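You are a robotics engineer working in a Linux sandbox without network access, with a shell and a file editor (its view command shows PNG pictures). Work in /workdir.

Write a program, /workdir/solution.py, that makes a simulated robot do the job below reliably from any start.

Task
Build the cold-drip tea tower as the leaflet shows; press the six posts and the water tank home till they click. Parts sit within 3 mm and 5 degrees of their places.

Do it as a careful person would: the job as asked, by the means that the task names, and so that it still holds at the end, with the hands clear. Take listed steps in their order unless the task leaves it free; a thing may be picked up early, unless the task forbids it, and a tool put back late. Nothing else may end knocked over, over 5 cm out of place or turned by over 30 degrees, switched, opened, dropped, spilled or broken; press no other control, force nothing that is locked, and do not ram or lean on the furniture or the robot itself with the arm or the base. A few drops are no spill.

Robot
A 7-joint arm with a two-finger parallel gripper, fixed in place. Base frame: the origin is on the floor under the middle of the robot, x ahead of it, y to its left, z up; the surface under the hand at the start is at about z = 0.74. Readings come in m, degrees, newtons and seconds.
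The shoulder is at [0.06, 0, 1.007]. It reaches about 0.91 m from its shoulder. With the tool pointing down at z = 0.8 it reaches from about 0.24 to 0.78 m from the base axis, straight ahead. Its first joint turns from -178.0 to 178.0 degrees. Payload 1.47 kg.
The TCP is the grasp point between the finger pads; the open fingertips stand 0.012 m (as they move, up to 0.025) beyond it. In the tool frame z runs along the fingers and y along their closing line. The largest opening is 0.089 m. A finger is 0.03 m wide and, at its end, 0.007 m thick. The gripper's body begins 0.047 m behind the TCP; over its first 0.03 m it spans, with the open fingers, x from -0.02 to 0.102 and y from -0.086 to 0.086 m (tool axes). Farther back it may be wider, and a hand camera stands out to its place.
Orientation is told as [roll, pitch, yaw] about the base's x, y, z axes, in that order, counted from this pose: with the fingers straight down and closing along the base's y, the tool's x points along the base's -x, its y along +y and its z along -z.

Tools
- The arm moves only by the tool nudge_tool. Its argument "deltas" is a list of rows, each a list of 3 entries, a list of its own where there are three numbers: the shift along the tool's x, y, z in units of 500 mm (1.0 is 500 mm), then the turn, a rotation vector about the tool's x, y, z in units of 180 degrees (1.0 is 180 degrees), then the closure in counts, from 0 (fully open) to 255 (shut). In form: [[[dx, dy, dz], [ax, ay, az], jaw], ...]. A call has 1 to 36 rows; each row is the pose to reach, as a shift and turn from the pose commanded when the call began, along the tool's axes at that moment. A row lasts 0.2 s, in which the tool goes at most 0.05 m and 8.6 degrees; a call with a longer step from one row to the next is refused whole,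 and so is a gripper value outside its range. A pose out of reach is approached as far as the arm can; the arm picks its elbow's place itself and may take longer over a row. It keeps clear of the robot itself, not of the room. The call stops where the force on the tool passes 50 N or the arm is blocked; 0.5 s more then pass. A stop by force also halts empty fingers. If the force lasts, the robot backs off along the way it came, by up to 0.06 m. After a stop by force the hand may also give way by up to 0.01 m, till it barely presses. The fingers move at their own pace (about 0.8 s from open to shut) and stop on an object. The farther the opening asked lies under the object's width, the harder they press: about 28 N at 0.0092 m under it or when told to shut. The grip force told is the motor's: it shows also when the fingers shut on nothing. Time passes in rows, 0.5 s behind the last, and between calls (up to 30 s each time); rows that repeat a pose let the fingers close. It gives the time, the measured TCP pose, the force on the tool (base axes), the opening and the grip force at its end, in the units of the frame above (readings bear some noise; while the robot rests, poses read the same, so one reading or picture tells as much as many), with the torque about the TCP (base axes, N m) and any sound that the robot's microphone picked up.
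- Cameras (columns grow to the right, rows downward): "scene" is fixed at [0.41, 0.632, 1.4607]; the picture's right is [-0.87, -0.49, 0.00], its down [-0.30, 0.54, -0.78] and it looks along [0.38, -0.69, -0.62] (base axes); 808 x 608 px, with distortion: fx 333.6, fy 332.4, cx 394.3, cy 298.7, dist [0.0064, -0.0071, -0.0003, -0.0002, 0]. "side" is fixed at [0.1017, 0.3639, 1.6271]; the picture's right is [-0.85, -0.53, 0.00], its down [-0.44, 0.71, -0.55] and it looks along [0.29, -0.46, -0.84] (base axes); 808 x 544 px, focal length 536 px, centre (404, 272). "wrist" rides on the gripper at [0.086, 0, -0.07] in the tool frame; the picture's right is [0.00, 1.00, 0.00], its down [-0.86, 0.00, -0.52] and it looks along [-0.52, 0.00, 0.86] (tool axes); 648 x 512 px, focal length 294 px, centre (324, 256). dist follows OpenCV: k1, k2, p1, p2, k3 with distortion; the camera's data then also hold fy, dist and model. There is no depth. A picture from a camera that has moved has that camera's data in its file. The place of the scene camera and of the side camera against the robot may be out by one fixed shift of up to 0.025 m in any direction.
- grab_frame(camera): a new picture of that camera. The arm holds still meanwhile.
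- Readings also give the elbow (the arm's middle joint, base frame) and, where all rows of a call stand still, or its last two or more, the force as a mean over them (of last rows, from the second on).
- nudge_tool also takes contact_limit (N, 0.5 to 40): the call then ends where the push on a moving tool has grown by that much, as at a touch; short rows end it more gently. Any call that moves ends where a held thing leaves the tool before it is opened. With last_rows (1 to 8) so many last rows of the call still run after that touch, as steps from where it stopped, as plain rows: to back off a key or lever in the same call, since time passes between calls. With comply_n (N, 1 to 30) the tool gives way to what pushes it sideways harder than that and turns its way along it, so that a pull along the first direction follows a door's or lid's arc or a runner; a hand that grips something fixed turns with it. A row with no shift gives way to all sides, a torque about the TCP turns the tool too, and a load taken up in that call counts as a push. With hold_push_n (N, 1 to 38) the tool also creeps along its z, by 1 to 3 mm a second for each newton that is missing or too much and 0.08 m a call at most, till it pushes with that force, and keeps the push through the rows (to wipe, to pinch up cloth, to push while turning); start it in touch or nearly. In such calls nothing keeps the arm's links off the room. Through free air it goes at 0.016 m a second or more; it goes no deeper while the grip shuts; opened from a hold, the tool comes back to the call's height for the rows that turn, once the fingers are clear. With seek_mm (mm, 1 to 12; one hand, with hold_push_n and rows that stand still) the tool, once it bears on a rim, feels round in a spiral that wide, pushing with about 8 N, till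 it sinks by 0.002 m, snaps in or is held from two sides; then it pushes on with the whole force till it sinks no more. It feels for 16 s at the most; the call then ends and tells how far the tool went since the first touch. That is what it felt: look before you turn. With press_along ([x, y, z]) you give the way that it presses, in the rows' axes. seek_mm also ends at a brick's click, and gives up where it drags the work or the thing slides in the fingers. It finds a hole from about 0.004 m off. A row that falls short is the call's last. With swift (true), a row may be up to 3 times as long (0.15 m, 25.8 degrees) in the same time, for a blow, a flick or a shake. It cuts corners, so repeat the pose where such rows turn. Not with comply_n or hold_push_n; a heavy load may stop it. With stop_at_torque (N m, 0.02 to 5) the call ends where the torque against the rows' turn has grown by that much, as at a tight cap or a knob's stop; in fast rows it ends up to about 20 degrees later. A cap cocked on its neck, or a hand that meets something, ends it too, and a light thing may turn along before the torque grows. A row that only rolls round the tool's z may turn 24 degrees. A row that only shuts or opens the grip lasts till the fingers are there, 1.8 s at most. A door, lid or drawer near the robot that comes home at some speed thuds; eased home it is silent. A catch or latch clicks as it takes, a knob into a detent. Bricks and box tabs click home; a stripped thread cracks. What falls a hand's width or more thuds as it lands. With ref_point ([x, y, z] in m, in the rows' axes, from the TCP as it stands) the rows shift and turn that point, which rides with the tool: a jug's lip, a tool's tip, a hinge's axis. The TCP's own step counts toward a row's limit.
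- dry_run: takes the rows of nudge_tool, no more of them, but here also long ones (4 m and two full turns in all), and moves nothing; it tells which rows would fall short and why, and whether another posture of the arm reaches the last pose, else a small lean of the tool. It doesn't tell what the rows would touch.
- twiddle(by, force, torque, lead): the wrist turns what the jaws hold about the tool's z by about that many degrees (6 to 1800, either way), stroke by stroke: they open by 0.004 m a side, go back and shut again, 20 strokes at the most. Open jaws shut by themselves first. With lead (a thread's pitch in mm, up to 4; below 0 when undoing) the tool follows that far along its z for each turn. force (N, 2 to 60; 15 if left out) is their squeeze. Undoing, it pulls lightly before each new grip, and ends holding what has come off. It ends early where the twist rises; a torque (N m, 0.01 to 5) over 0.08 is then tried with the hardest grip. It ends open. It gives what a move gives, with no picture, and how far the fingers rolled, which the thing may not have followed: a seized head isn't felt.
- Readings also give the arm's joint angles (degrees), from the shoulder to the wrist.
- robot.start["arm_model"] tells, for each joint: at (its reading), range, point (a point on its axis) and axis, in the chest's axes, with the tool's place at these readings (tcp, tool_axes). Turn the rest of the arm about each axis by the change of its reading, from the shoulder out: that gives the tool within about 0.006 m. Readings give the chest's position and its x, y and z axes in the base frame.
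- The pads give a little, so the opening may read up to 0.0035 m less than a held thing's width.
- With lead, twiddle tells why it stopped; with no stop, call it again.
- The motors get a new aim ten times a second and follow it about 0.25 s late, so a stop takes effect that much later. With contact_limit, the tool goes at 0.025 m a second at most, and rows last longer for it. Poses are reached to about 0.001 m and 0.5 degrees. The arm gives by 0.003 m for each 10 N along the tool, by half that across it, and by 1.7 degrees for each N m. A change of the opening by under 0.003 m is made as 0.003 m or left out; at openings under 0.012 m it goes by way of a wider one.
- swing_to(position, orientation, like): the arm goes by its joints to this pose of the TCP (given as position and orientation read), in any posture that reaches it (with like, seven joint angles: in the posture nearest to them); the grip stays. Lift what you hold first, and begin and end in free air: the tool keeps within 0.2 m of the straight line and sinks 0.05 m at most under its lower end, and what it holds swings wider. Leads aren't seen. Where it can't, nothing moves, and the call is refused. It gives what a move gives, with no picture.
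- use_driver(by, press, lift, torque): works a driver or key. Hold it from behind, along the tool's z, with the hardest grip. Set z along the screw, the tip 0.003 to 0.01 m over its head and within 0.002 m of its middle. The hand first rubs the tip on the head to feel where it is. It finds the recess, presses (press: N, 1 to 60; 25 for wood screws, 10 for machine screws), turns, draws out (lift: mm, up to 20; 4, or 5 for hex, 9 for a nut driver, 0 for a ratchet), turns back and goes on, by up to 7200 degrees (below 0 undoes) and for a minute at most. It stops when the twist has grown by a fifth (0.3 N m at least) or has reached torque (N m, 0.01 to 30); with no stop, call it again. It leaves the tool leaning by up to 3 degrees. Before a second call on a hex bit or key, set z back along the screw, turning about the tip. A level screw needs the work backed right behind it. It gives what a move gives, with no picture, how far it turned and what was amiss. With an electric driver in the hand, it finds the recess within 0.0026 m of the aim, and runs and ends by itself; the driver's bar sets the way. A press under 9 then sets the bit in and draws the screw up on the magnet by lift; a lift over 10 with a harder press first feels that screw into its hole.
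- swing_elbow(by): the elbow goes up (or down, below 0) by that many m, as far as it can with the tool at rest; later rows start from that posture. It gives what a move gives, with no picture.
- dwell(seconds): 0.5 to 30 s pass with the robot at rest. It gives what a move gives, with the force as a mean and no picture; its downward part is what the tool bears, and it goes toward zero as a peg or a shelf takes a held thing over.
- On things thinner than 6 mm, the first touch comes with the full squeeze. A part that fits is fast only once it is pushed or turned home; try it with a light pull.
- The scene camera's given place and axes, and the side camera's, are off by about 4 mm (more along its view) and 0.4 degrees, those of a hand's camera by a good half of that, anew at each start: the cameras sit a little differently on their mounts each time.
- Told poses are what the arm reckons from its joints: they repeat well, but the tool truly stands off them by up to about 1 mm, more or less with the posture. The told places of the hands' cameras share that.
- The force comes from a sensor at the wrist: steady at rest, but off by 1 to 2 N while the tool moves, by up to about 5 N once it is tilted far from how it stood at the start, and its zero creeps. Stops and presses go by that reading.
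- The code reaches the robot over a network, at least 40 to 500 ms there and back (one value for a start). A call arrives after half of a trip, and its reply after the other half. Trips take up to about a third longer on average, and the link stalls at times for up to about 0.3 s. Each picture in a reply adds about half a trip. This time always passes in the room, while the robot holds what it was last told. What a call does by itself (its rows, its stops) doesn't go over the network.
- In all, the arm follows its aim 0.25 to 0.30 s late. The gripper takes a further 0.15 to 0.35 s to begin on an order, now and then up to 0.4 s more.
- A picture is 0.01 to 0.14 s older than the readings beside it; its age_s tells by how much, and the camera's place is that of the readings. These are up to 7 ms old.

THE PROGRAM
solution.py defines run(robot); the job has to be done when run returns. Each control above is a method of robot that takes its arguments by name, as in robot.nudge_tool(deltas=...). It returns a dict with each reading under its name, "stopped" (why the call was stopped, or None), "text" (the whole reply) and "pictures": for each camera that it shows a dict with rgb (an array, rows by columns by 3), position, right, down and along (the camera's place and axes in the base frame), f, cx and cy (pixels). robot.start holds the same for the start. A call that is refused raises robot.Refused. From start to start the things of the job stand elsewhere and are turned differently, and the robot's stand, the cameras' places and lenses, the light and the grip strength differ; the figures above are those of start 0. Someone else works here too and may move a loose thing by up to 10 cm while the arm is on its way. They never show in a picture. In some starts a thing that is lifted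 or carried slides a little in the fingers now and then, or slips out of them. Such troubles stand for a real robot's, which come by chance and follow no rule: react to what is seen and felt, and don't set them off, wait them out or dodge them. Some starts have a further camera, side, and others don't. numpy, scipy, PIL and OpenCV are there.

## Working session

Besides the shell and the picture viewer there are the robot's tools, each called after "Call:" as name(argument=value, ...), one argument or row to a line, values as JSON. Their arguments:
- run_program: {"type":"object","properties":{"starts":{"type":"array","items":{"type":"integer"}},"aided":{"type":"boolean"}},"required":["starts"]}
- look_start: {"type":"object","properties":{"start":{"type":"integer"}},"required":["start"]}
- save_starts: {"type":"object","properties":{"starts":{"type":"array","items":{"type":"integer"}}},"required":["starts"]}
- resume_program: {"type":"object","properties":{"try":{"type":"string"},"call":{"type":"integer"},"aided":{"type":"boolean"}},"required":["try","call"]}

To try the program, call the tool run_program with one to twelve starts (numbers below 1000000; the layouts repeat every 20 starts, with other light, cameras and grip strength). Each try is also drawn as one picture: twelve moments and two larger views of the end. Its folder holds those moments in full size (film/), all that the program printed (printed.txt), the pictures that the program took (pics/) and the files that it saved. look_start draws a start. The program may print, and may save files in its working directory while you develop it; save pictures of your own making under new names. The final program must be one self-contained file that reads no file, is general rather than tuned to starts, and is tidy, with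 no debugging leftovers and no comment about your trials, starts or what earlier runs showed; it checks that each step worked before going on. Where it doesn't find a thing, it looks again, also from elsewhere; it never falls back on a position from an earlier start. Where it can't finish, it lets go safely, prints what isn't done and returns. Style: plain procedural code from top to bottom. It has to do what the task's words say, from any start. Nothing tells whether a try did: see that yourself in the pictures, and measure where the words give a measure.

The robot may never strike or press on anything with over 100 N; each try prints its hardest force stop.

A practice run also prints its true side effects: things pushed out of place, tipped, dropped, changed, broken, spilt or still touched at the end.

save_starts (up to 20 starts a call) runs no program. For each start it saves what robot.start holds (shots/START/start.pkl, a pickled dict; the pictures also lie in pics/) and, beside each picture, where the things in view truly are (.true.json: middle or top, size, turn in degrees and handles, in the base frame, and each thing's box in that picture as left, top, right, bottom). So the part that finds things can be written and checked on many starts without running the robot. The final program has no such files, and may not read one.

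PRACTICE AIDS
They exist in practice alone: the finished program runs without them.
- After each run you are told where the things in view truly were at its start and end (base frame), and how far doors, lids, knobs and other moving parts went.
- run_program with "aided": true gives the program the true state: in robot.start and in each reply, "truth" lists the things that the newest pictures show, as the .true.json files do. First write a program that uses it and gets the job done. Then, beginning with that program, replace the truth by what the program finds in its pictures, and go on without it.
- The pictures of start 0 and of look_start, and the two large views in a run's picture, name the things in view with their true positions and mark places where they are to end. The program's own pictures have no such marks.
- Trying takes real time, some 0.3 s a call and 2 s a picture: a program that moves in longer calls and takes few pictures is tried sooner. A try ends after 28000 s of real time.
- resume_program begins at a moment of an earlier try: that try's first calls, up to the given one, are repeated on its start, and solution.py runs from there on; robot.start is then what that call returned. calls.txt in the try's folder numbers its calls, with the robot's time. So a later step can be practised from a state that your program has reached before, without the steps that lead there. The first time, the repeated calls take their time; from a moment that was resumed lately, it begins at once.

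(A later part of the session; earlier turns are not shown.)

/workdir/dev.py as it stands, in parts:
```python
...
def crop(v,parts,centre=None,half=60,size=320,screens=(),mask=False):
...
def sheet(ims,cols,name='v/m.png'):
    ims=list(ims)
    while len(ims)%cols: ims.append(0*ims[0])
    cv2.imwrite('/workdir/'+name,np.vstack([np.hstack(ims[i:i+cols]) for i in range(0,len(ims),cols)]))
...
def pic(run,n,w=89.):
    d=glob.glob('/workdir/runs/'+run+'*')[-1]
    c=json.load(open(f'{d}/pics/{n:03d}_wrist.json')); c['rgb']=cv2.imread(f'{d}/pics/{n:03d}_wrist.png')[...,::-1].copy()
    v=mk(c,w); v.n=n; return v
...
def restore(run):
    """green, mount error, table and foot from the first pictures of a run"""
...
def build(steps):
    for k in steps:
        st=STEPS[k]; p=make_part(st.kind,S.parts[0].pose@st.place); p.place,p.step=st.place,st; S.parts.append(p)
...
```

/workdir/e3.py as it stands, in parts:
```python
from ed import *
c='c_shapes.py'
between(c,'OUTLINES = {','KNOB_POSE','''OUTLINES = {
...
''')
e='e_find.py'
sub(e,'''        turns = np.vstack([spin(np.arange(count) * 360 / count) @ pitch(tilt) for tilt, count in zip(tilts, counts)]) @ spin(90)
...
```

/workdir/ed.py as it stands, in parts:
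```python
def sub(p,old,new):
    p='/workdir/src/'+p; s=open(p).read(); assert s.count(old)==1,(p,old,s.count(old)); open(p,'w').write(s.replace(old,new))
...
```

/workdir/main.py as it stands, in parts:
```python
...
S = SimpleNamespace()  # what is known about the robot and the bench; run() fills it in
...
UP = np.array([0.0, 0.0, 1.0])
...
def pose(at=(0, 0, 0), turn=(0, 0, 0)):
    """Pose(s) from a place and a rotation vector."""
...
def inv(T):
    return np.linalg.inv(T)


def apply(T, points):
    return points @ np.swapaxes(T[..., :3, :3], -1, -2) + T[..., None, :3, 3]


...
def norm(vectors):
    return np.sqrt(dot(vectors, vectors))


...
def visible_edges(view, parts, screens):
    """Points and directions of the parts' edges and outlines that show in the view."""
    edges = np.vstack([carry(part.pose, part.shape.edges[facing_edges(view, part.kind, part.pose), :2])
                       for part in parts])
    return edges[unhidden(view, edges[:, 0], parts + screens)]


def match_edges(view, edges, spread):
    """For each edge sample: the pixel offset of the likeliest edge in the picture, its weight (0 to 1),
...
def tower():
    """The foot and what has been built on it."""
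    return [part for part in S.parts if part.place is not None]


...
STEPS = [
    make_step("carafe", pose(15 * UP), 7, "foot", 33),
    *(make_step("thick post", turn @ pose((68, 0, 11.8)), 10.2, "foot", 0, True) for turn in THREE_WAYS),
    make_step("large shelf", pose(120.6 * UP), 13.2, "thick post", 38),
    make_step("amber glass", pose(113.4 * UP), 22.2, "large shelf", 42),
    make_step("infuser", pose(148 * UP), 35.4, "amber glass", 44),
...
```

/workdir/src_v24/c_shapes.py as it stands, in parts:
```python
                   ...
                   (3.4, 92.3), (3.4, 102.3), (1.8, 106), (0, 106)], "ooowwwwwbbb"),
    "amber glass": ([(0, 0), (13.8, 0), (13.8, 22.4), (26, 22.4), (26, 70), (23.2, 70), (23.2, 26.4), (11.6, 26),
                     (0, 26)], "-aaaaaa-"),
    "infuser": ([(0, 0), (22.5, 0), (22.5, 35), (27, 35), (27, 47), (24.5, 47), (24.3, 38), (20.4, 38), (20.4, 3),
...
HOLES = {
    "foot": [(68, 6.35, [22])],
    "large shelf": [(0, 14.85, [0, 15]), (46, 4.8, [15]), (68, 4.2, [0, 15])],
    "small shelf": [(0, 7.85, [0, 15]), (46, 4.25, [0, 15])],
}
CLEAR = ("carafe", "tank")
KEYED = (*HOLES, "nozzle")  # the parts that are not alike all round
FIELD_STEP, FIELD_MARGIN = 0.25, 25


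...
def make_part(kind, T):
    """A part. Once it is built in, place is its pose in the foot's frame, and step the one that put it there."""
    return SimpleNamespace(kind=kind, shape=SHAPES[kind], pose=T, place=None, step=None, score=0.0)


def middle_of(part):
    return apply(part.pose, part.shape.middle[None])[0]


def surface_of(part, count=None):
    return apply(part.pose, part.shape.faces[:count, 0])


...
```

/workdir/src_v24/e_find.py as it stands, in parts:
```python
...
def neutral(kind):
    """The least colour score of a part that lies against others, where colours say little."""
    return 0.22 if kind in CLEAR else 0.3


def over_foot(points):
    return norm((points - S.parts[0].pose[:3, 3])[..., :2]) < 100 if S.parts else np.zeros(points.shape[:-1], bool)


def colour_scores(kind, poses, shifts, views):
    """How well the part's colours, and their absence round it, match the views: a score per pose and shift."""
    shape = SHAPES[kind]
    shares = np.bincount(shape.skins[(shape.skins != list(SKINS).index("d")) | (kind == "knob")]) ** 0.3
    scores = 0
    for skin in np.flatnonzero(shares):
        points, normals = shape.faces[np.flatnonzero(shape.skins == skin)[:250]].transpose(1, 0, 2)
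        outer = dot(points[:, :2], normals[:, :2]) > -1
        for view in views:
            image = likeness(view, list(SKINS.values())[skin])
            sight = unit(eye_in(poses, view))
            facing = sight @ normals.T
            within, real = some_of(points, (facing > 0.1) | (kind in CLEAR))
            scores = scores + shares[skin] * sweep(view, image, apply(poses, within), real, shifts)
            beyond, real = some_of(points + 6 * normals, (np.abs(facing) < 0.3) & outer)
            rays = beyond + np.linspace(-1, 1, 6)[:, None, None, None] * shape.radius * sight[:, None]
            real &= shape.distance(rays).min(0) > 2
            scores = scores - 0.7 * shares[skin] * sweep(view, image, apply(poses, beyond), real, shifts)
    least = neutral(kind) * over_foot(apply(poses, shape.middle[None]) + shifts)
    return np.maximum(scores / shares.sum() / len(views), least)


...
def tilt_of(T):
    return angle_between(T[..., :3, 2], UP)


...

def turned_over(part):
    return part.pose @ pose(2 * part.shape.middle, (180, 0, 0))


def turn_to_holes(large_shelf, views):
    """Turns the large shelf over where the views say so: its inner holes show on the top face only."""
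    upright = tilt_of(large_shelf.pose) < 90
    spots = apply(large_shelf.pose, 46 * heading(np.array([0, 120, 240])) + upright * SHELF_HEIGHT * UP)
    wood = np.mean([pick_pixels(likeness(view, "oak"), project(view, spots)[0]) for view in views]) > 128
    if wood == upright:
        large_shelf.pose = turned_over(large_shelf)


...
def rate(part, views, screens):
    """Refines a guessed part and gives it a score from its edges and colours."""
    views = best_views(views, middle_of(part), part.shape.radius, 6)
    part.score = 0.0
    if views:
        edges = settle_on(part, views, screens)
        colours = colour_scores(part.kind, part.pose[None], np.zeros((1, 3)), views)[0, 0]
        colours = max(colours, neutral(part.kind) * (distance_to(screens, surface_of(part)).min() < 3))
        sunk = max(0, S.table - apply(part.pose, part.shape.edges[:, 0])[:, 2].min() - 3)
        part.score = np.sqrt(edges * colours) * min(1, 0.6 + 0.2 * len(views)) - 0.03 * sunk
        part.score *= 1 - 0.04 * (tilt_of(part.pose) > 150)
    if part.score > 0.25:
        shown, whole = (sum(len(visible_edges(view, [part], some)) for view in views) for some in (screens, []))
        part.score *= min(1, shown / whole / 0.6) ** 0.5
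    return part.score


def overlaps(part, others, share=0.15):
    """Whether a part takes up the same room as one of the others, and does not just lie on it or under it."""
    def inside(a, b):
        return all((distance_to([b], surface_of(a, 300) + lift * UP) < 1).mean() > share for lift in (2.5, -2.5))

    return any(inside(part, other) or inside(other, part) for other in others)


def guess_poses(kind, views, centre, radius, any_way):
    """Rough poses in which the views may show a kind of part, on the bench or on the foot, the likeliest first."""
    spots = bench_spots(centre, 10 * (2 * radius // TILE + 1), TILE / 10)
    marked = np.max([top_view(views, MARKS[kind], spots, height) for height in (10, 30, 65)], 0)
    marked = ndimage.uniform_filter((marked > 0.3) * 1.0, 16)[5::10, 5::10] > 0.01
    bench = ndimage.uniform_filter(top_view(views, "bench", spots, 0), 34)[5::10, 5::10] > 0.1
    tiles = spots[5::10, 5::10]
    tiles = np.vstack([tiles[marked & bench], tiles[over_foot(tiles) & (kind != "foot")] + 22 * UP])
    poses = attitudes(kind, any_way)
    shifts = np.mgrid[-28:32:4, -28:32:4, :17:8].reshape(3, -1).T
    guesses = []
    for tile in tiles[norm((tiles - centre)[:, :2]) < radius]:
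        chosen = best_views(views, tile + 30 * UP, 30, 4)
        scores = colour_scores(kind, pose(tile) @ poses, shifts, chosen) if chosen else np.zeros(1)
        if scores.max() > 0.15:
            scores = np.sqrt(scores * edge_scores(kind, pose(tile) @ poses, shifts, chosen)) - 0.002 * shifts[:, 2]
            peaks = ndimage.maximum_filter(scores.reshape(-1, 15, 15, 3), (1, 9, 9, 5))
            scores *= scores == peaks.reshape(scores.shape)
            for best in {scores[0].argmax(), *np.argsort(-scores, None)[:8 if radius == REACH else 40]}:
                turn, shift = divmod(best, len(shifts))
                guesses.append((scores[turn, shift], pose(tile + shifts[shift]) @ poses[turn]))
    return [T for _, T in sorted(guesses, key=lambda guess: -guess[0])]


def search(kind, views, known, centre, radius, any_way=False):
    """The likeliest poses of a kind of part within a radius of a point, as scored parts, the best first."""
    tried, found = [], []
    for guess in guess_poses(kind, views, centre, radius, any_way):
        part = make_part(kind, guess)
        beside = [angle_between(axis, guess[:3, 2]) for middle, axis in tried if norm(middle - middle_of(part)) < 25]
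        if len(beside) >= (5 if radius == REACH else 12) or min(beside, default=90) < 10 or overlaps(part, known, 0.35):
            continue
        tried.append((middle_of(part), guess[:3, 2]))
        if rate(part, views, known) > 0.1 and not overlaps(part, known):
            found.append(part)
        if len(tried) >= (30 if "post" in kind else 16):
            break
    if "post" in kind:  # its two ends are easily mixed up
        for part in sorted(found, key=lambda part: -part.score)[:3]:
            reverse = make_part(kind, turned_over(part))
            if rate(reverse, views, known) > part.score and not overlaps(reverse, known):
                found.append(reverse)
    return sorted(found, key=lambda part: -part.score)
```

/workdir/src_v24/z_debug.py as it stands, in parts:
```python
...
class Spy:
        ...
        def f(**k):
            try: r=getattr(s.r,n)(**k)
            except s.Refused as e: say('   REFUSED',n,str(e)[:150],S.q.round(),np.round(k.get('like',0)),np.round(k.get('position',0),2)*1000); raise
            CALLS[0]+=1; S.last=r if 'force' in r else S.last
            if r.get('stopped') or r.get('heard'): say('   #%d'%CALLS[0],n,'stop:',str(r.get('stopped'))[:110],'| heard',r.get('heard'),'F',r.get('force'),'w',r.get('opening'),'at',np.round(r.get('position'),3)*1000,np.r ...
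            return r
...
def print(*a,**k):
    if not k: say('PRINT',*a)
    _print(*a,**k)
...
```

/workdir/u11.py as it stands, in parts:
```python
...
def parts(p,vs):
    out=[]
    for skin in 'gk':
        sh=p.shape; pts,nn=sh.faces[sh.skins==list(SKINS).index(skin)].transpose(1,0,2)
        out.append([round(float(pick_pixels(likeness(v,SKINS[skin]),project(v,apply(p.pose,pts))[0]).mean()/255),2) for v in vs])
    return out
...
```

```bash
cd /workdir; export OMP_NUM_THREADS=1 OPENBLAS_NUM_THREADS=1; python - <<'E'
from ed import *
sub('c_shapes.py','''([(0, 0), (13.8, 0), (13.8, 22.4), (26, 22.4), (26, 70), (23.2, 70), (23.2, 26.4), (11.6, 26),
                     (0, 26)], "-aaaaaa-"),''','''([(0, 0), (12, 0), (13.8, 5), (13.8, 22.4), (25.2, 22.4), (25.8, 70), (23.2, 70), (23.2, 26.4),
                     (11.6, 26), (0, 26)], "-aaaaaaa-"),''')
sub('c_shapes.py','''KEYED = (*HOLES, "nozzle")  # the parts that are not alike all round
''','''KEYED = (*HOLES, "nozzle")  # the parts that are not alike all round
TWO_ENDED = ("thick post", "thin post", "amber glass", "infuser")  # when these lie, their ends are easily mixed up
''')
sub('e_find.py','''def turned_over(part):
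    return part.pose @ pose(2 * part.shape.middle, (180, 0, 0))
''','''def end_for_end(shape):
    """The half turn that leaves the stoutest stretch of a shape where it is."""
    radii = norm(shape.faces[:, 0, :2])
    return pose(2 * shape.faces[radii > 0.8 * radii.max(), 0, 2].mean() * UP, (180, 0, 0))


def ends_match(part, views, screens):
    """A factor (0.7 to 1) for how well the worse of a part's two ends fits the views, against all of it."""
    weights, heights = [1e-9], [part.shape.middle[2]]
    for view in views:
        edges = visible_edges(view, [part], screens)
        if len(edges):
            weights = np.append(weights, match_edges(view, edges, 1)[1])
            heights = np.append(heights, apply(inv(part.pose), edges[:, 0])[:, 2])
    ends = np.less(heights, 13), np.greater(heights, part.shape.edges[:, 0, 2].max() - 13)
    return min(1, *(0.7 + (end @ weights / np.mean(weights) + 3) / (end.sum() + 3) / 3 for end in ends))
''')
sub('e_find.py','''large_shelf.pose = turned_over(large_shelf)''','''large_shelf.pose = large_shelf.pose @ end_for_end(large_shelf.shape)''')
sub('e_find.py','''        part.score *= min(1, shown / whole / 0.6) ** 0.5
''','''        part.score *= min(1, shown / whole / 0.6) ** 0.5
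        if part.kind in TWO_ENDED and 30 < tilt_of(part.pose) < 150:
            part.score *= ends_match(part, views, screens)
''')
sub('e_find.py','''    if "post" in kind:  # its two ends are easily mixed up
        for part in sorted(found, key=lambda part: -part.score)[:3]:
            reverse = make_part(kind, turned_over(part))
            if rate(reverse, views, known) > part.score and not overlaps(reverse, known):
                found.append(reverse)
    return''','''    for part in sorted(found, key=lambda part: -part.score)[:3 * (kind in TWO_ENDED)]:
        reverse = make_part(kind, part.pose @ end_for_end(part.shape))
        if rate(reverse, views, known) > part.score and not overlaps(reverse, known):
            found.append(reverse)
    for part in found:  # among the tower's many edges, more is asked
        part.score *= 1 - 0.12 * aloft(middle_of(part))
    return''')
sub('e_find.py','''def over_foot(points):
    return norm((points - S.parts[0].pose[:3, 3])[..., :2]) < 100 if S.parts else np.zeros(points.shape[:-1], bool)
''','''def over_foot(points, radius=100):
    return norm((points - S.parts[0].pose[:3, 3])[..., :2]) < radius if S.parts else np.zeros(points.shape[:-1], bool)


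def aloft(points):
    """Which points are as high as the large shelf or higher."""
    return points[..., 2] > S.table + 115
''')
sub('e_find.py','''    least = neutral(kind) * over_foot(apply(poses, shape.middle[None]) + shifts)
    return np.maximum(scores / shares.sum() / len(views), least)''','''    middles = apply(poses, shape.middle[None]) + shifts
    return np.maximum(scores / shares.sum() / len(views), neutral(kind) * (over_foot(middles) & ~aloft(middles)))''')
sub('e_find.py','''on the bench or on the foot, the likeliest first."""''','''on the bench or on the tower, the likeliest first."""''')
sub('e_find.py','''    tiles = np.vstack([tiles[marked & bench], tiles[over_foot(tiles) & (kind != "foot")] + 22 * UP])
''','''    top = max((surface_of(part)[:, 2].max() - S.table for part in tower()), default=0) * aloft(centre)
    upper = [tiles[over_foot(tiles, 80)] + level * UP for level in np.arange(120, top + 1, 24)]
    tiles = np.vstack([tiles[marked & bench], tiles[over_foot(tiles) & (kind != "foot")] + 22 * UP, *upper])
''')
E
cat > u49.py <<'E'
from dev import *
ims=[]
for run,steps,kind,c,pairs,w in (('026_start1013',range(5),'amber glass',STEPS[5].place,((568,574),(577,582),(585,589)),74),('026_start1018',range(10),'thin post',STEPS[10].place,((872,877),(880,883),(886,889),(895,898)),37)):
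    sv=restore(run); build(steps); others=list(S.parts)
    for pair in pairs:
        vs=[pic(run,n,w) for n in pair]
        p=make_part(kind,S.parts[0].pose@c); s0=rate(p,vs,others)
        for aw in (0,1):
            t=time.time(); f=search(kind,vs,others,middle_of(p),130,aw)
            print(pair,'%.2f'%s0,aw,'%.0fs'%(time.time()-t),[(round(float(p.score),2),middle_of(p).round(),round(tilt_of(p.pose))) for p in f[:4]])
        ims+=[crop(v,f[:1],middle_of(p),half=80,size=260,screens=others) for v in vs]
sheet(ims,6)
E
python u49.py
```

```text
(568, 574) 0.43 0 2s [(0.48, array([473., 448., 905.]), 180), (0.33, array([428., 476., 818.]), 7), (0.3, array([469., 455., 902.]), 89), (0.29, array([470., 445., 898.]), 89)]
(568, 574) 0.43 1 4s [(0.48, array([473., 448., 905.]), 180), (0.43, array([473., 448., 905.]), 180), (0.41, array([474., 450., 904.]), 175), (0.31, array([473., 445., 901.]), 10)]
(577, 582) 0.33 0 2s [(0.48, array([473., 448., 906.]), 180), (0.48, array([473., 448., 906.]), 180), (0.26, array([464., 395., 800.]), 89), (0.26, array([475., 445., 898.]), 0)]
(577, 582) 0.33 1 4s [(0.48, array([473., 448., 906.]), 180), (0.37, array([476., 444., 906.]), 171), (0.33, array([472., 453., 898.]), 173), (0.33, array([457., 396., 799.]), 62)]
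(585, 589) 0.39 0 2s [(0.5, array([473., 448., 906.]), 180), (0.5, array([473., 448., 906.]), 180), (0.27, array([469., 448., 904.]), 91), (0.27, array([475., 447., 897.]), 0)]
(585, 589) 0.39 1 4s [(0.5, array([473., 448., 906.]), 180), (0.38, array([473., 448., 906.]), 180), (0.32, array([475., 445., 906.]), 173), (0.31, array([511., 482., 804.]), 163)]
(872, 877) 0.25 0 3s [(0.31, array([411., 370., 927.]), 86), (0.28, array([506., 311., 766.]), 76), (0.27, array([402., 386., 903.]), 80), (0.27, array([502., 306., 761.]), 89)]
(872, 877) 0.25 1 14s [(0.5, array([411., 370., 923.]), 32), (0.35, array([414., 377., 931.]), 31), (0.32, array([450., 312., 812.]), 14), (0.31, array([500., 312., 789.]), 52)]
(880, 883) 0.20 0 3s [(0.3, array([466., 360., 825.]), 0), (0.3, array([430., 357., 809.]), 180), (0.29, array([431., 358., 815.]), 0), (0.27, array([452., 395., 779.]), 93)]
(880, 883) 0.20 1 14s [(0.51, array([411., 370., 922.]), 32), (0.44, array([411., 364., 912.]), 31), (0.31, array([411., 369., 921.]), 148), (0.3, array([419., 362., 917.]), 151)]
(886, 889) 0.19 0 3s [(0.29, array([430., 359., 812.]), 0), (0.26, array([464., 439., 906.]), 87), (0.25, array([466., 439., 905.]), 93), (0.25, array([407., 368., 916.]), 93)]
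(886, 889) 0.19 1 15s [(0.52, array([411., 370., 922.]), 32), (0.33, array([409., 376., 931.]), 29), (0.33, array([414., 377., 931.]), 30), (0.3, array([412., 363., 911.]), 147)]
(895, 898) 0.21 0 3s [(0.34, array([409., 369., 803.]), 0), (0.29, array([381., 370., 885.]), 88), (0.26, array([387., 373., 897.]), 94), (0.26, array([389., 371., 896.]), 85)]
(895, 898) 0.21 1 13s [(0.47, array([410., 368., 918.]), 31), (0.44, array([413., 369., 922.]), 34), (0.34, array([413., 375., 931.]), 31), (0.33, array([370., 441., 930.]), 108)]
```

View /workdir/v/m.png

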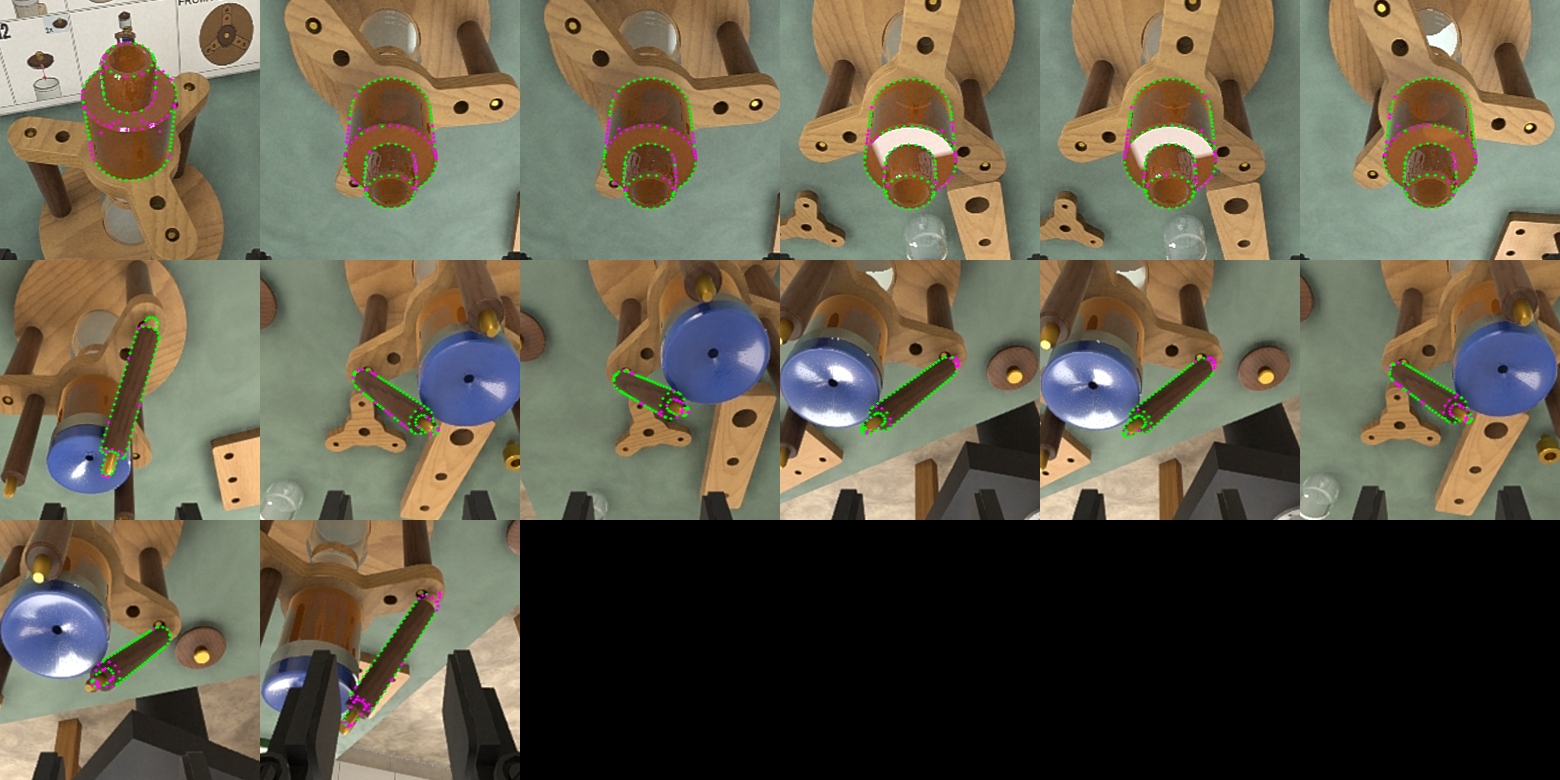

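```bash
cd /workdir; ls; wc -l src/*; cat build.sh; cat src/a_head.py src/b_arm.py
```

```text
a.py
a2.py
a3.py
a4.py
a5.py
a6.py
base.py
build.sh
cal4.pkl
cg0.pkl
cg1.pkl
col.pkl
crops.py
dev.py
drops.txt
e1.py
e2.py
e3.py
e4.py
e5.py
ed.py
exp_assemble0.py
exp_body.py
final_a.py
found20.pkl
found21.pkl
found22.pkl
found23.pkl
found24.pkl
found25.pkl
found26.pkl
found27.pkl
found28.pkl
found29.pkl
found30.pkl
found31.pkl
found32.pkl
found33.pkl
found34.pkl
found35.pkl
found36.pkl
found37.pkl
found38.pkl
found39.pkl
g.py
geo.py
gt.pkl
hand.pkl
hand.py
hand2.pkl
hand3.pkl
hand3.py
lean.pkl
m1.py
m2.py
m3.py
main.py
meas.py
mont.py
o1.txt
o2.txt
p4.pkl
pics
pm.py
resume.txt
runs
seat.pkl
shots
show.py
solution.py
src
src_v18
src_v19
src_v20
src_v21
src_v22
src_v23
src_v24
start0
t1.py
t2.py
t3.py
t4.py
t5.py
t6.py
t7.py
t8.py
tab.py
u1.py
u10.py
u11.py
u12.py
u13.py
u14.py
u15.py
u16.py
u17.py
u18.py
u19.py
u2.py
u20.py
u21.py
u22.py
u23.py
u24.py
u25.py
u26.py
u27.py
u28.py
u29.py
u3.py
u30.py
u31.py
u32.py
u33.py
u34.py
u35.py
u36.py
u37.py
u38.py
u39.py
u4.py
u40.py
u41.py
u42.py
u43.py
u44.py
u45.py
u46.py
u47.py
u48.py
u49.py
u5.py
u6.py
u7.py
u8.py
u9.py
v
   86 src/a_head.py
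   73 src/b_arm.py
  195 src/c_shapes.py
  131 src/d_sight.py
  304 src/e_find.py
   85 src/f_room.py
  241 src/g_move.py
  182 src/h_locate.py
  126 src/i_plan.py
  333 src/j_work.py
   38 src/x_collect.py
   22 src/x_swing.py
   88 src/z_debug.py
   44 src/z_drop.py
   34 src/z_exp.py
   23 src/z_test.py
 2005 total
cd /workdir; cat src/[a-w]_*.py $1 > solution.py; python -m pyflakes solution.py 2>/dev/null; python -c "exec(open('solution.py').read())"
"""Builds the cold-drip tea tower.

Lengths are in mm, angles in degrees, and poses are 4x4 matrices in the base frame.
"""
import warnings
from contextlib import suppress
from itertools import product
from types import SimpleNamespace

import cv2
import numpy as np
from scipy import ndimage
from scipy.spatial import cKDTree
from scipy.spatial.transform import Rotation

warnings.filterwarnings("ignore", "Gimbal lock")  # any of the equal sets of angles will do

S = SimpleNamespace()  # what is known about the robot and the bench; run() fills it in


class Trouble(Exception):
    """A step did not work as intended."""


# ---------------------------------------------------------------- poses

UP = np.array([0.0, 0.0, 1.0])
HAND_DOWN = np.diag([-1.0, 1.0, -1.0, 1.0])


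def pose(at=(0, 0, 0), turn=(0, 0, 0)):
    """Pose(s) from a place and a rotation vector."""
    at, turn = np.broadcast_arrays(np.array(at, float), np.array(turn, float))
    T = np.zeros(at.shape[:-1] + (4, 4))
    T[..., :3, :3] = Rotation.from_rotvec(np.radians(turn).reshape(-1, 3)).as_matrix().reshape(at.shape + (3,))
    T[..., :3, 3] = at
    T[..., 3, 3] = 1
    return T


def spin(angle):
    return pose(turn=np.multiply.outer(angle, UP))


def pitch(angle):
    return pose(turn=np.multiply.outer(angle, (0, 1, 0)))


def inv(T):
    return np.linalg.inv(T)


def apply(T, points):
    return points @ np.swapaxes(T[..., :3, :3], -1, -2) + T[..., None, :3, 3]


def turn_of(T):
    """Rotation vector(s) of pose(s)."""
    vectors = Rotation.from_matrix(T[..., :3, :3].reshape(-1, 3, 3)).as_rotvec()
    return np.degrees(vectors).reshape(T.shape[:-2] + (3,))


def dot(a, b):
    return np.einsum("...i,...i", a, b)


def norm(vectors):
    return np.sqrt(dot(vectors, vectors))


def unit(vectors):
    return vectors / (norm(vectors)[..., None] + 1e-9)


def angle_between(a, b):
    return np.degrees(np.arccos(np.clip(dot(unit(a), unit(b)), -1, 1)))


def heading(angle):
    """Level unit vector(s)."""
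    angle = np.radians(angle)
    return np.stack([np.cos(angle), np.sin(angle), 0 * angle], -1)


def bearing(vectors):
    return np.degrees(np.arctan2(vectors[..., 1], vectors[..., 0]))


# ---------------------------------------------------------------- the arm

WRIST_CAMERA = pose((86, 0, -70.3)) @ pitch(-31.13) @ spin(90)
FULL_OPENING = 89.0


def learn_arm(start):
    model = start["arm_model"]
    S.zero = np.array(model["at"])
    S.limits = np.array(model["range"]) + (4, -4)
    S.limits[3, 0] = 32  # keeps the elbow bent
    chest = 1000 * np.array(start["chest position"])
    S.pivots = 1000 * np.array(model["point"]) + chest
    S.axes = unit(np.array(model["axis"]))
    S.twists = np.zeros((7, 4, 4))
    S.twists[:, :3, :3] = np.cross(np.eye(3), S.axes[:, None])
    S.twists[:, :3, 3] = np.cross(S.pivots, S.axes)
    S.tool_at_zero = pose(1000 * np.array(model["tcp"]) + chest)
    S.tool_at_zero[:3, :3] = Rotation.from_matrix(np.array(model["tool_axes"]).T).as_matrix()
    S.shoulder = S.pivots[1]


def forward(q):
    """Tool pose, joint places and joint axes for joint angles of any leading shape."""
    angles = np.radians(q - S.zero)[..., None, None]
    turns = np.eye(4) + np.sin(angles) * S.twists + (1 - np.cos(angles)) * (S.twists @ S.twists)
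    for j in range(1, 7):
        turns[..., j, :, :] = turns[..., j - 1, :, :] @ turns[..., j, :, :]
    pivots = (turns[..., :3, :3] @ S.pivots[..., None])[..., 0] + turns[..., :3, 3]
    axes = (turns[..., :3, :3] @ S.axes[..., None])[..., 0]
    return turns[..., 6, :, :] @ S.tool_at_zero, pivots, axes


def solve_from(targets, q):
    """Joint angles near q for each target, and whether they reach it."""
    q = np.array(np.broadcast_to(q, (len(targets), 7)), float)
    ease = np.array([1, 1, 0.3, 1, 1, 1, 1])
    missing = np.arange(len(q))
    for _ in range(40):
        tool, pivots, axes = forward(q[missing])
        turn = np.radians(turn_of(targets[missing] @ inv(tool)))
        error = np.hstack([targets[missing, :3, 3] - tool[:, :3, 3], 300 * turn])
        J = np.concatenate([np.cross(axes, tool[:, None, :3, 3] - pivots), 300 * axes], 2) * ease[:, None]
        step = ease * (J @ np.linalg.solve(np.swapaxes(J, 1, 2) @ J + 100 * np.eye(6), error[..., None]))[..., 0]
        step /= np.maximum(1, np.abs(step).max(1, keepdims=True) / 0.4)
        q[missing] = np.clip(q[missing] + np.degrees(step), *S.limits.T)
        missing = missing[norm(error) > 0.5]
        if not len(missing):
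            break
    return q, ~np.isin(np.arange(len(q)), missing)


def strain(q):
    """How awkward a posture is: twisted, stretched out, folded up, or with a straight wrist."""
    twist = (q[..., 2] / 90) ** 2 + (q[..., 4] / 120) ** 2 + (q[..., 6] / 150) ** 6
    elbow = (np.maximum(0, np.abs(q[..., 3] - 100) - 50) / 20) ** 2
    return twist + elbow + (np.maximum(0, 20 - np.abs(q[..., 5])) / 10) ** 2


def solve(targets):
    """The easiest posture for each target, and its strain (infinite where there is none)."""
    count = len(targets)
    seeds = np.tile([0.0, 10, 0, 100, 0, 60, 0], (3, count, 1))
    seeds[2, :, 5] = -30
    seeds[..., 0] = bearing(targets[:, :3, 3] - 200 * targets[:, :3, 2] - S.shoulder)
    for k, seed in enumerate(seeds):
        roll = bearing((inv(forward(seed)[0]) @ targets)[:, :3, 0])
        seed[:, 6] = np.clip(roll - 360 * np.sign(roll) * (k == 1), -160, 160)
    q, reached = solve_from(np.tile(targets, (3, 1, 1)), seeds.reshape(-1, 7))
    cost = np.where(reached, strain(q), np.inf).reshape(3, count)
    return q.reshape(3, count, 7)[cost.argmin(0), np.arange(count)], cost.min(0)
```

```bash
cd /workdir; cat src/j_work.py
```

```text
# ---------------------------------------------------------------- building

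def make_step(kind, place, depth, base, span, clicks=False):
    return SimpleNamespace(kind=kind, place=place, depth=depth, base=base, span=span, clicks=clicks)


# The leaflet's steps: the part, its place in the foot's frame, how deep it goes in, what takes it,
# the opening with which the fingertips can press on its top, and whether it clicks.
STEPS = [
    make_step("carafe", pose(15 * UP), 7, "foot", 33),
    *(make_step("thick post", turn @ pose((68, 0, 11.8)), 10.2, "foot", 0, True) for turn in THREE_WAYS),
    make_step("large shelf", pose(120.6 * UP), 13.2, "thick post", 38),
    make_step("amber glass", pose(113.4 * UP), 22.2, "large shelf", 42),
    make_step("infuser", pose(148 * UP), 35.4, "amber glass", 44),
    make_step("dish", pose(187.7 * UP), 7.3, "infuser", 45),
    *(make_step("thin post", turn @ pose((46, 0, 125)), 10.6, "large shelf", 0, True) for turn in THREE_WAYS),
    make_step("small shelf", pose(217.8 * UP), 13.2, "thin post", 24),
    make_step("nozzle", pose(211.6 * UP) @ spin(60), 21.2, "small shelf", 17),
    make_step("tank", pose(241.4 * UP), 12.2, "nozzle", 48, True),
    make_step("lid", pose(304.3 * UP), 7.1, "tank", 0),
]


def near_posture(tool, q):
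    return solve_from(tool[None], q)[0][0]


def take(part, way, views):
    """Grips a part as planned, if it is still where the views showed it, and lifts it."""
    others, part.pose = others_than(part), way.start
    set_jaw(way.opening)
    travel(near_posture(part.pose @ way.grasp @ pose(-BACK * UP), way.posture))
    view, frame = snap(), pose(middle_of(part))
    usual = refine([part], views, frame, np.full(6, 0.01), (1,), others)
    if refine([part], [view], frame, (0.7, 0.7, 0.2, 0.01, 0.01, 0.01), (3, 2, 1.4, 1), others) < 0.55 * usual:
        raise Trouble(f"the {part.kind} is no longer where it was")
    target = part.pose @ way.grasp
    if not approach(target, -target[:3, 2], (20, 6, 0)):
        settle(target)
    short = (inv(S.tool) @ target)[2, 3]
    if short > 3.5:
        rims = [(x, side * (S.opening / 2 + 8), fingertip(S.opening)) for x in range(-15, 16, 3) for side in (1, -1)]
        S.bumps.append(cKDTree(apply(S.tool, np.array(rims))))
        let_go(way.opening)
        raise Trouble(f"the hand met something on its way to the {part.kind}")
    set_jaw(way.width - 14)
    if not way.width - 5 < S.opening < way.width + 2.5:
        let_go(way.opening)
        raise Trouble(f"the fingers did not close on the {part.kind}")
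    S.held, S.width, S.grip, S.origin = part, way.width, pose(short * UP) @ inv(way.grasp), part.pose
    move(pose(15 * UP) @ S.tool, step=4)
    move(pose(25 * UP) @ S.tool, step=10)


def bring(goals, depth):
    """Brings the held part above the handiest of the goals; gives that goal, the opening to let go with, and a view."""
    others = others_than(S.held)
    for _ in range(3):
        tools, grip = goals @ inv(S.grip), S.grip
        costs, postures, openings = access(tools, S.width, others, depth + 30)
        costs += 5 * sight_cost(pose((depth + 5) * UP) @ tools, goals[0, :3, 3] + (depth + 1) * UP, others)
        best = (costs + np.abs(postures - S.q).max(1) / 200).argmin()
        if costs[best] > BLOCKED:
            raise Trouble(f"the hand cannot put the {S.held.kind} down there")
        travel(near_posture(pose((depth + 30) * UP) @ tools[best], postures[best]))
        view = snap()
        check_grip(view)
        change = inv(grip) @ S.grip
        if norm(change[:3, 3]) < 10 and norm(turn_of(change)) < 6:
            break
    return goals[best], openings[best], view


def set_down(target, depth, inside=0 * UP):
    """Lowers the hand till the held part bears, feeling for the hole if that is too soon; tells whether it went in.

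    A post hops from spot to spot for that: rubbed round, it would drag the tower along.
    Half way in, the part is shifted by the given amount.
    """
    def height():
        return S.tool[2, 3] - target[2, 3]

    hops = []
    if "post" in S.held.kind:
        hops = list(1.6 * heading(bearing(target[:3, 0]) + np.array([0, 180, 60, 240, 120, 300])))
    for shift in (0 * UP, *hops):
        settle(pose(shift + (depth + 5) * UP) @ target)
        if not approach(pose(shift) @ target, UP, (depth + 1, depth - 2, depth / 2 - 1), 5):
            approach(pose(shift + inside) @ target, UP, (depth / 2 - 2, -2, -7), 5)
        if height() > 3.5:
            push(10)
        if height() > max(3.5, depth - 3.5) and not hops:
            push(10, seek_mm=5)
        if height() < max(4.5, 0.45 * depth):
            return True
        move(pose((depth + 5 - height()) * UP) @ S.tool, step=4)
    return False


def put_aside(goals):
    """Sets the held part down on the bench, or back into the rack."""
    goal, opening, _ = bring(goals, 15)
    approach(goal @ inv(S.grip), UP, (22,), 4)
    settle(pose(20 * UP) @ goal @ inv(S.grip))
    if "post" not in S.held.kind or tilt_of(goal) > 10:
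        approach(goal @ inv(S.grip), UP, (8, 2, -4, -10), 4)
    elif not set_down(goal @ inv(S.grip), 14):
        raise Trouble("the post does not go back into the rack")
    let_go(opening)


def lower_into(step, place):
    """Lines the held part up with its place and lowers it; tells whether it has entered."""
    def target():
        return S.parts[0].pose @ place @ inv(S.grip)

    for _ in range(3):
        approach(target(), UP, (step.depth + 7,))
        settle(pose((step.depth + 6) * UP) @ target())
        view = snap()
        if not check_grip(view) and S.failures < 2:
            move(pose(30 * UP) @ S.tool, step=8)
            raise Trouble(f"it is not clear how the {step.kind} sits in the fingers")
        if not check_tower(view, step, S.held):
            break
        if set_down(target(), step.depth, 0 * UP if step.clicks else towards_axis(view, S.held)):
            return True
    move(pose(30 * UP) @ S.tool, step=8)
    return False


def press(force):
    """Presses straight down, up to a force or till there is a click, and eases off again."""
    for share in (0.65, 1):
        if not S.clicked:
            push(share * force)
    push(2)


def press_top(part, step):
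    """Presses a part home with the fingertips; tells whether they found it."""
    top = part.pose[:3, 3] + (part.shape.edges[:, 0, 2].max() + fingertip(step.span)) * UP
    tools = pose(top) @ (ALL_ROUND[:, None] @ pitch(np.array([0.0, 10]))).reshape(-1, 4, 4) @ HAND_DOWN
    costs, postures, _ = access(tools, step.span, others_than(part), 15)
    best = (costs + (180 - tilt_of(tools)) / 3).argmin()
    if costs[best] > BLOCKED:
        raise Trouble(f"the fingertips cannot get at the {part.kind}")
    set_jaw(step.span)
    travel(near_posture(pose(25 * UP) @ tools[best], postures[best]))
    settle(pose(20 * UP) @ tools[best])
    touched = approach(tools[best], UP, (6, -8), 4)
    if touched:
        press(36 if step.clicks else 10)
    move(pose(20 * UP) @ S.tool, step=8)
    return touched


def check_seat(part, step, goal, views):
    """Fits a part that has been let go of at its goal; tells whether it is lined up with it, and whether it is down."""
    raised_by = [pose(height * UP) for height in np.arange(0, step.depth + 2, 3)]
    cocked = [pose(4 * UP + tilt / 3 * way, tilt * np.cross(way, UP))
              for way in heading(np.arange(0.0, 360, 45)) for tilt in (8, 18)]
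    fits = []
    for start in raised_by + cocked:
        part.pose, tilted = goal @ start, tilt_of(start) > 1
        play = np.append(np.multiply((0.5, 0.5, 1.5, 0.5, 0.5), 1 + 4 * tilted), 2 if part.kind in KEYED else 0.01)
        fit = refine([part], views, part.pose, play, screens=tower())
        fits.append((fit - 0.05 * bool(fits) - 0.05 * tilted, part.pose))
    fit, part.pose = max(fits, key=lambda fit: fit[0])
    off = inv(goal) @ part.pose
    lined_up = fit > (0.35 if part.kind in CLEAR else 0.42) and norm(off[:2, 3]) < 2.5 and norm(turn_of(off)) < 4
    return lined_up, lined_up and -5 < off[2, 3] < 2


def finish(part, step, views):
    """Checks a part that has been let go of at its place, and presses it home if need be; tells whether it is home."""
    goals = goals_of(step)
    place = inv(S.parts[0].pose) @ goals[norm(turn_of(inv(goals) @ part.pose)).argmin()]
    pressed = False
    for look in range(3):
        if look or not views:
            views = look_at(middle_of(part), tower())
        for view in views:
            check_tower(view, step, part)
        lined_up, down = check_seat(part, step, S.parts[0].pose @ place, views)
        if not S.clicked and lined_up and not pressed and (step.clicks or look and not down):
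            pressed = press_top(part, step)
        if S.clicked or down and (pressed or not step.clicks):
            part.place, part.step, part.pose = place, step, S.parts[0].pose @ place
            if not lined_up:
                move(pose(40 * UP) @ S.tool, step=10)
                find_tower()
            return True
        if look and not lined_up:
            break
    return False


def build_in(step):
    """Puts the held part into the tower, presses it home if need be, and checks it."""
    part = S.held
    for _ in range(3):
        goal, opening, view = bring(goals_of(step), step.depth)
        place = inv(S.parts[0].pose) @ goal
        if check_tower(view, step, part) and lower_into(step, place):
            break
        find_tower()
    else:
        raise Trouble(f"the {part.kind} does not go in")
    if step.clicks:
        press(20 if "post" in part.kind else 30)  # any more, and it would slide in the fingers
    let_go(opening)
    if not finish(part, step, [snap()]):
        raise Trouble(f"the {part.kind} does not sit in its place")


def part_for(step):
    """The part to go on with: first one that got lost or lies on the foot, last one that lies askew.
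    Where none turns up, it may have fallen into its place."""
    loose = [part for part in others_than(*tower()) if part.kind == step.kind]
    if not loose:
        if S.failures < 2:
            raise Trouble(f"the {step.kind} is not to be found")
        loose = [make_part(step.kind, goals_of(step)[0])]
        S.parts += loose
    return min(loose, key=lambda part: (is_good(part), not over_foot(middle_of(part)), tilt_of(part.pose) > 10))


def locate(part):
    """Finds how a loose part lies now, and gives close views of it; forgets it if they do not show it."""
    for _ in range(2):
        views = inspect(part)
        if is_good(part):
            return views
    S.parts = others_than(part)
    raise Trouble(f"the {part.kind} is not in sight")


def in_the_way(part, step):
    """The loose part that lies on this one or leaves the hand no room, if any."""
    loose = others_than(part, *tower())
    for other in loose:
        if distance_to([other], surface_of(part) + np.array([6, 12, 20])[:, None, None] * UP).min() < -1:
            return other
    points = np.vstack([surface_of(part), surface_of(S.parts[0])])
    near = [other for other in loose if distance_to([other], points, 50.0).min() < 40]
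    if near and plan(part, step, others_than(part)).cost > BLOCKED:
        return next((other for other in near if plan(part, step, others_than(part, other)).cost < BLOCKED), None)
    return None


def work_on(step):
    """Takes a step's part to its place, or makes the move that is needed first."""
    part = part_for(step)
    off = (part.pose - goals_of(step)[0])[:3, 3]
    if norm(off[:2]) < 15 and off[2] > -15 and finish(part, step, []):
        return
    if not is_good(part):
        locate(part)
        return
    obstacle = in_the_way(part, step)
    if obstacle:
        part, step = obstacle, next(later for later in STEPS if later.kind == obstacle.kind)
    views = locate(part)
    way = plan(part, step, others_than(part), aside=bool(obstacle))
    if way.cost > BLOCKED:
        raise Trouble(f"there is no way to take the {part.kind}")
    take(part, way, views)
    if way.rest is None:
        build_in(step)
    else:
        put_aside(way.rest)


def free_hand():
    """What the hand holds goes back to where it was taken from, or else onto a clear patch of the bench."""
    if S.held:
        patches = [rests.reshape(-1, 4, 4) for rests in resting_places(S.held)]
        for goals in (S.origin @ same_poses(S.held.kind), *patches):
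            try:
                if S.held:
                    put_aside(goals)
            except S.mishaps as trouble:
                print(f"Setting down did not work: {trouble}.")
    if S.held:
        with suppress(*S.mishaps):
            approach(S.tool, -UP, np.linspace(0, surface_of(S.held)[:, 2].min() - S.table + 10, 8)[1:], 4)
            let_go(S.width + 10)


def steps_left():
    return [step for step in STEPS if not any(part.step is step for part in S.parts)]


def do_step(step):
    """Works on a step while it is the next one; where it keeps going wrong, the whole bench is looked over anew."""
    S.clicked, S.failures, S.bumps = False, 0, []
    for _ in range(20):
        try:
            if S.in_doubt:
                take_stock()
            work_on(step)
        except S.mishaps as trouble:
            print(f"Trying again: {trouble}.")
            S.failures += 1
            free_hand()
            S.in_doubt = S.failures % 3 == 0 or len(S.parts) <= len(STEPS)
        if not any(first is step for first in steps_left()[:1]):
            return
        if S.failures == 8:
            break
    raise Trouble(f"the {step.kind} could not be put in")


def run(robot):
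    S.robot, S.held, S.parts, S.clutter, S.clicked = robot, None, [], None, False
    S.in_doubt, S.chance = True, np.random.default_rng(0)
    S.mount_error, S.table = np.eye(4), 740.0
    S.mishaps = Trouble, robot.Refused, ValueError  # the last where the pictures show too little to reckon with
    learn_arm(robot.start)
    note(robot.start)
    try:
        for _ in range(len(STEPS) + 6):
            do_step(steps_left()[0])
            if not steps_left():
                move(pose(40 * UP) @ S.tool)
                break
    except S.mishaps as trouble:
        print(f"Stopping: {trouble}.")
    missing = ", ".join(step.kind for step in steps_left())
    print(f"Not built in: {missing}." if missing else "The tower is built.")
```

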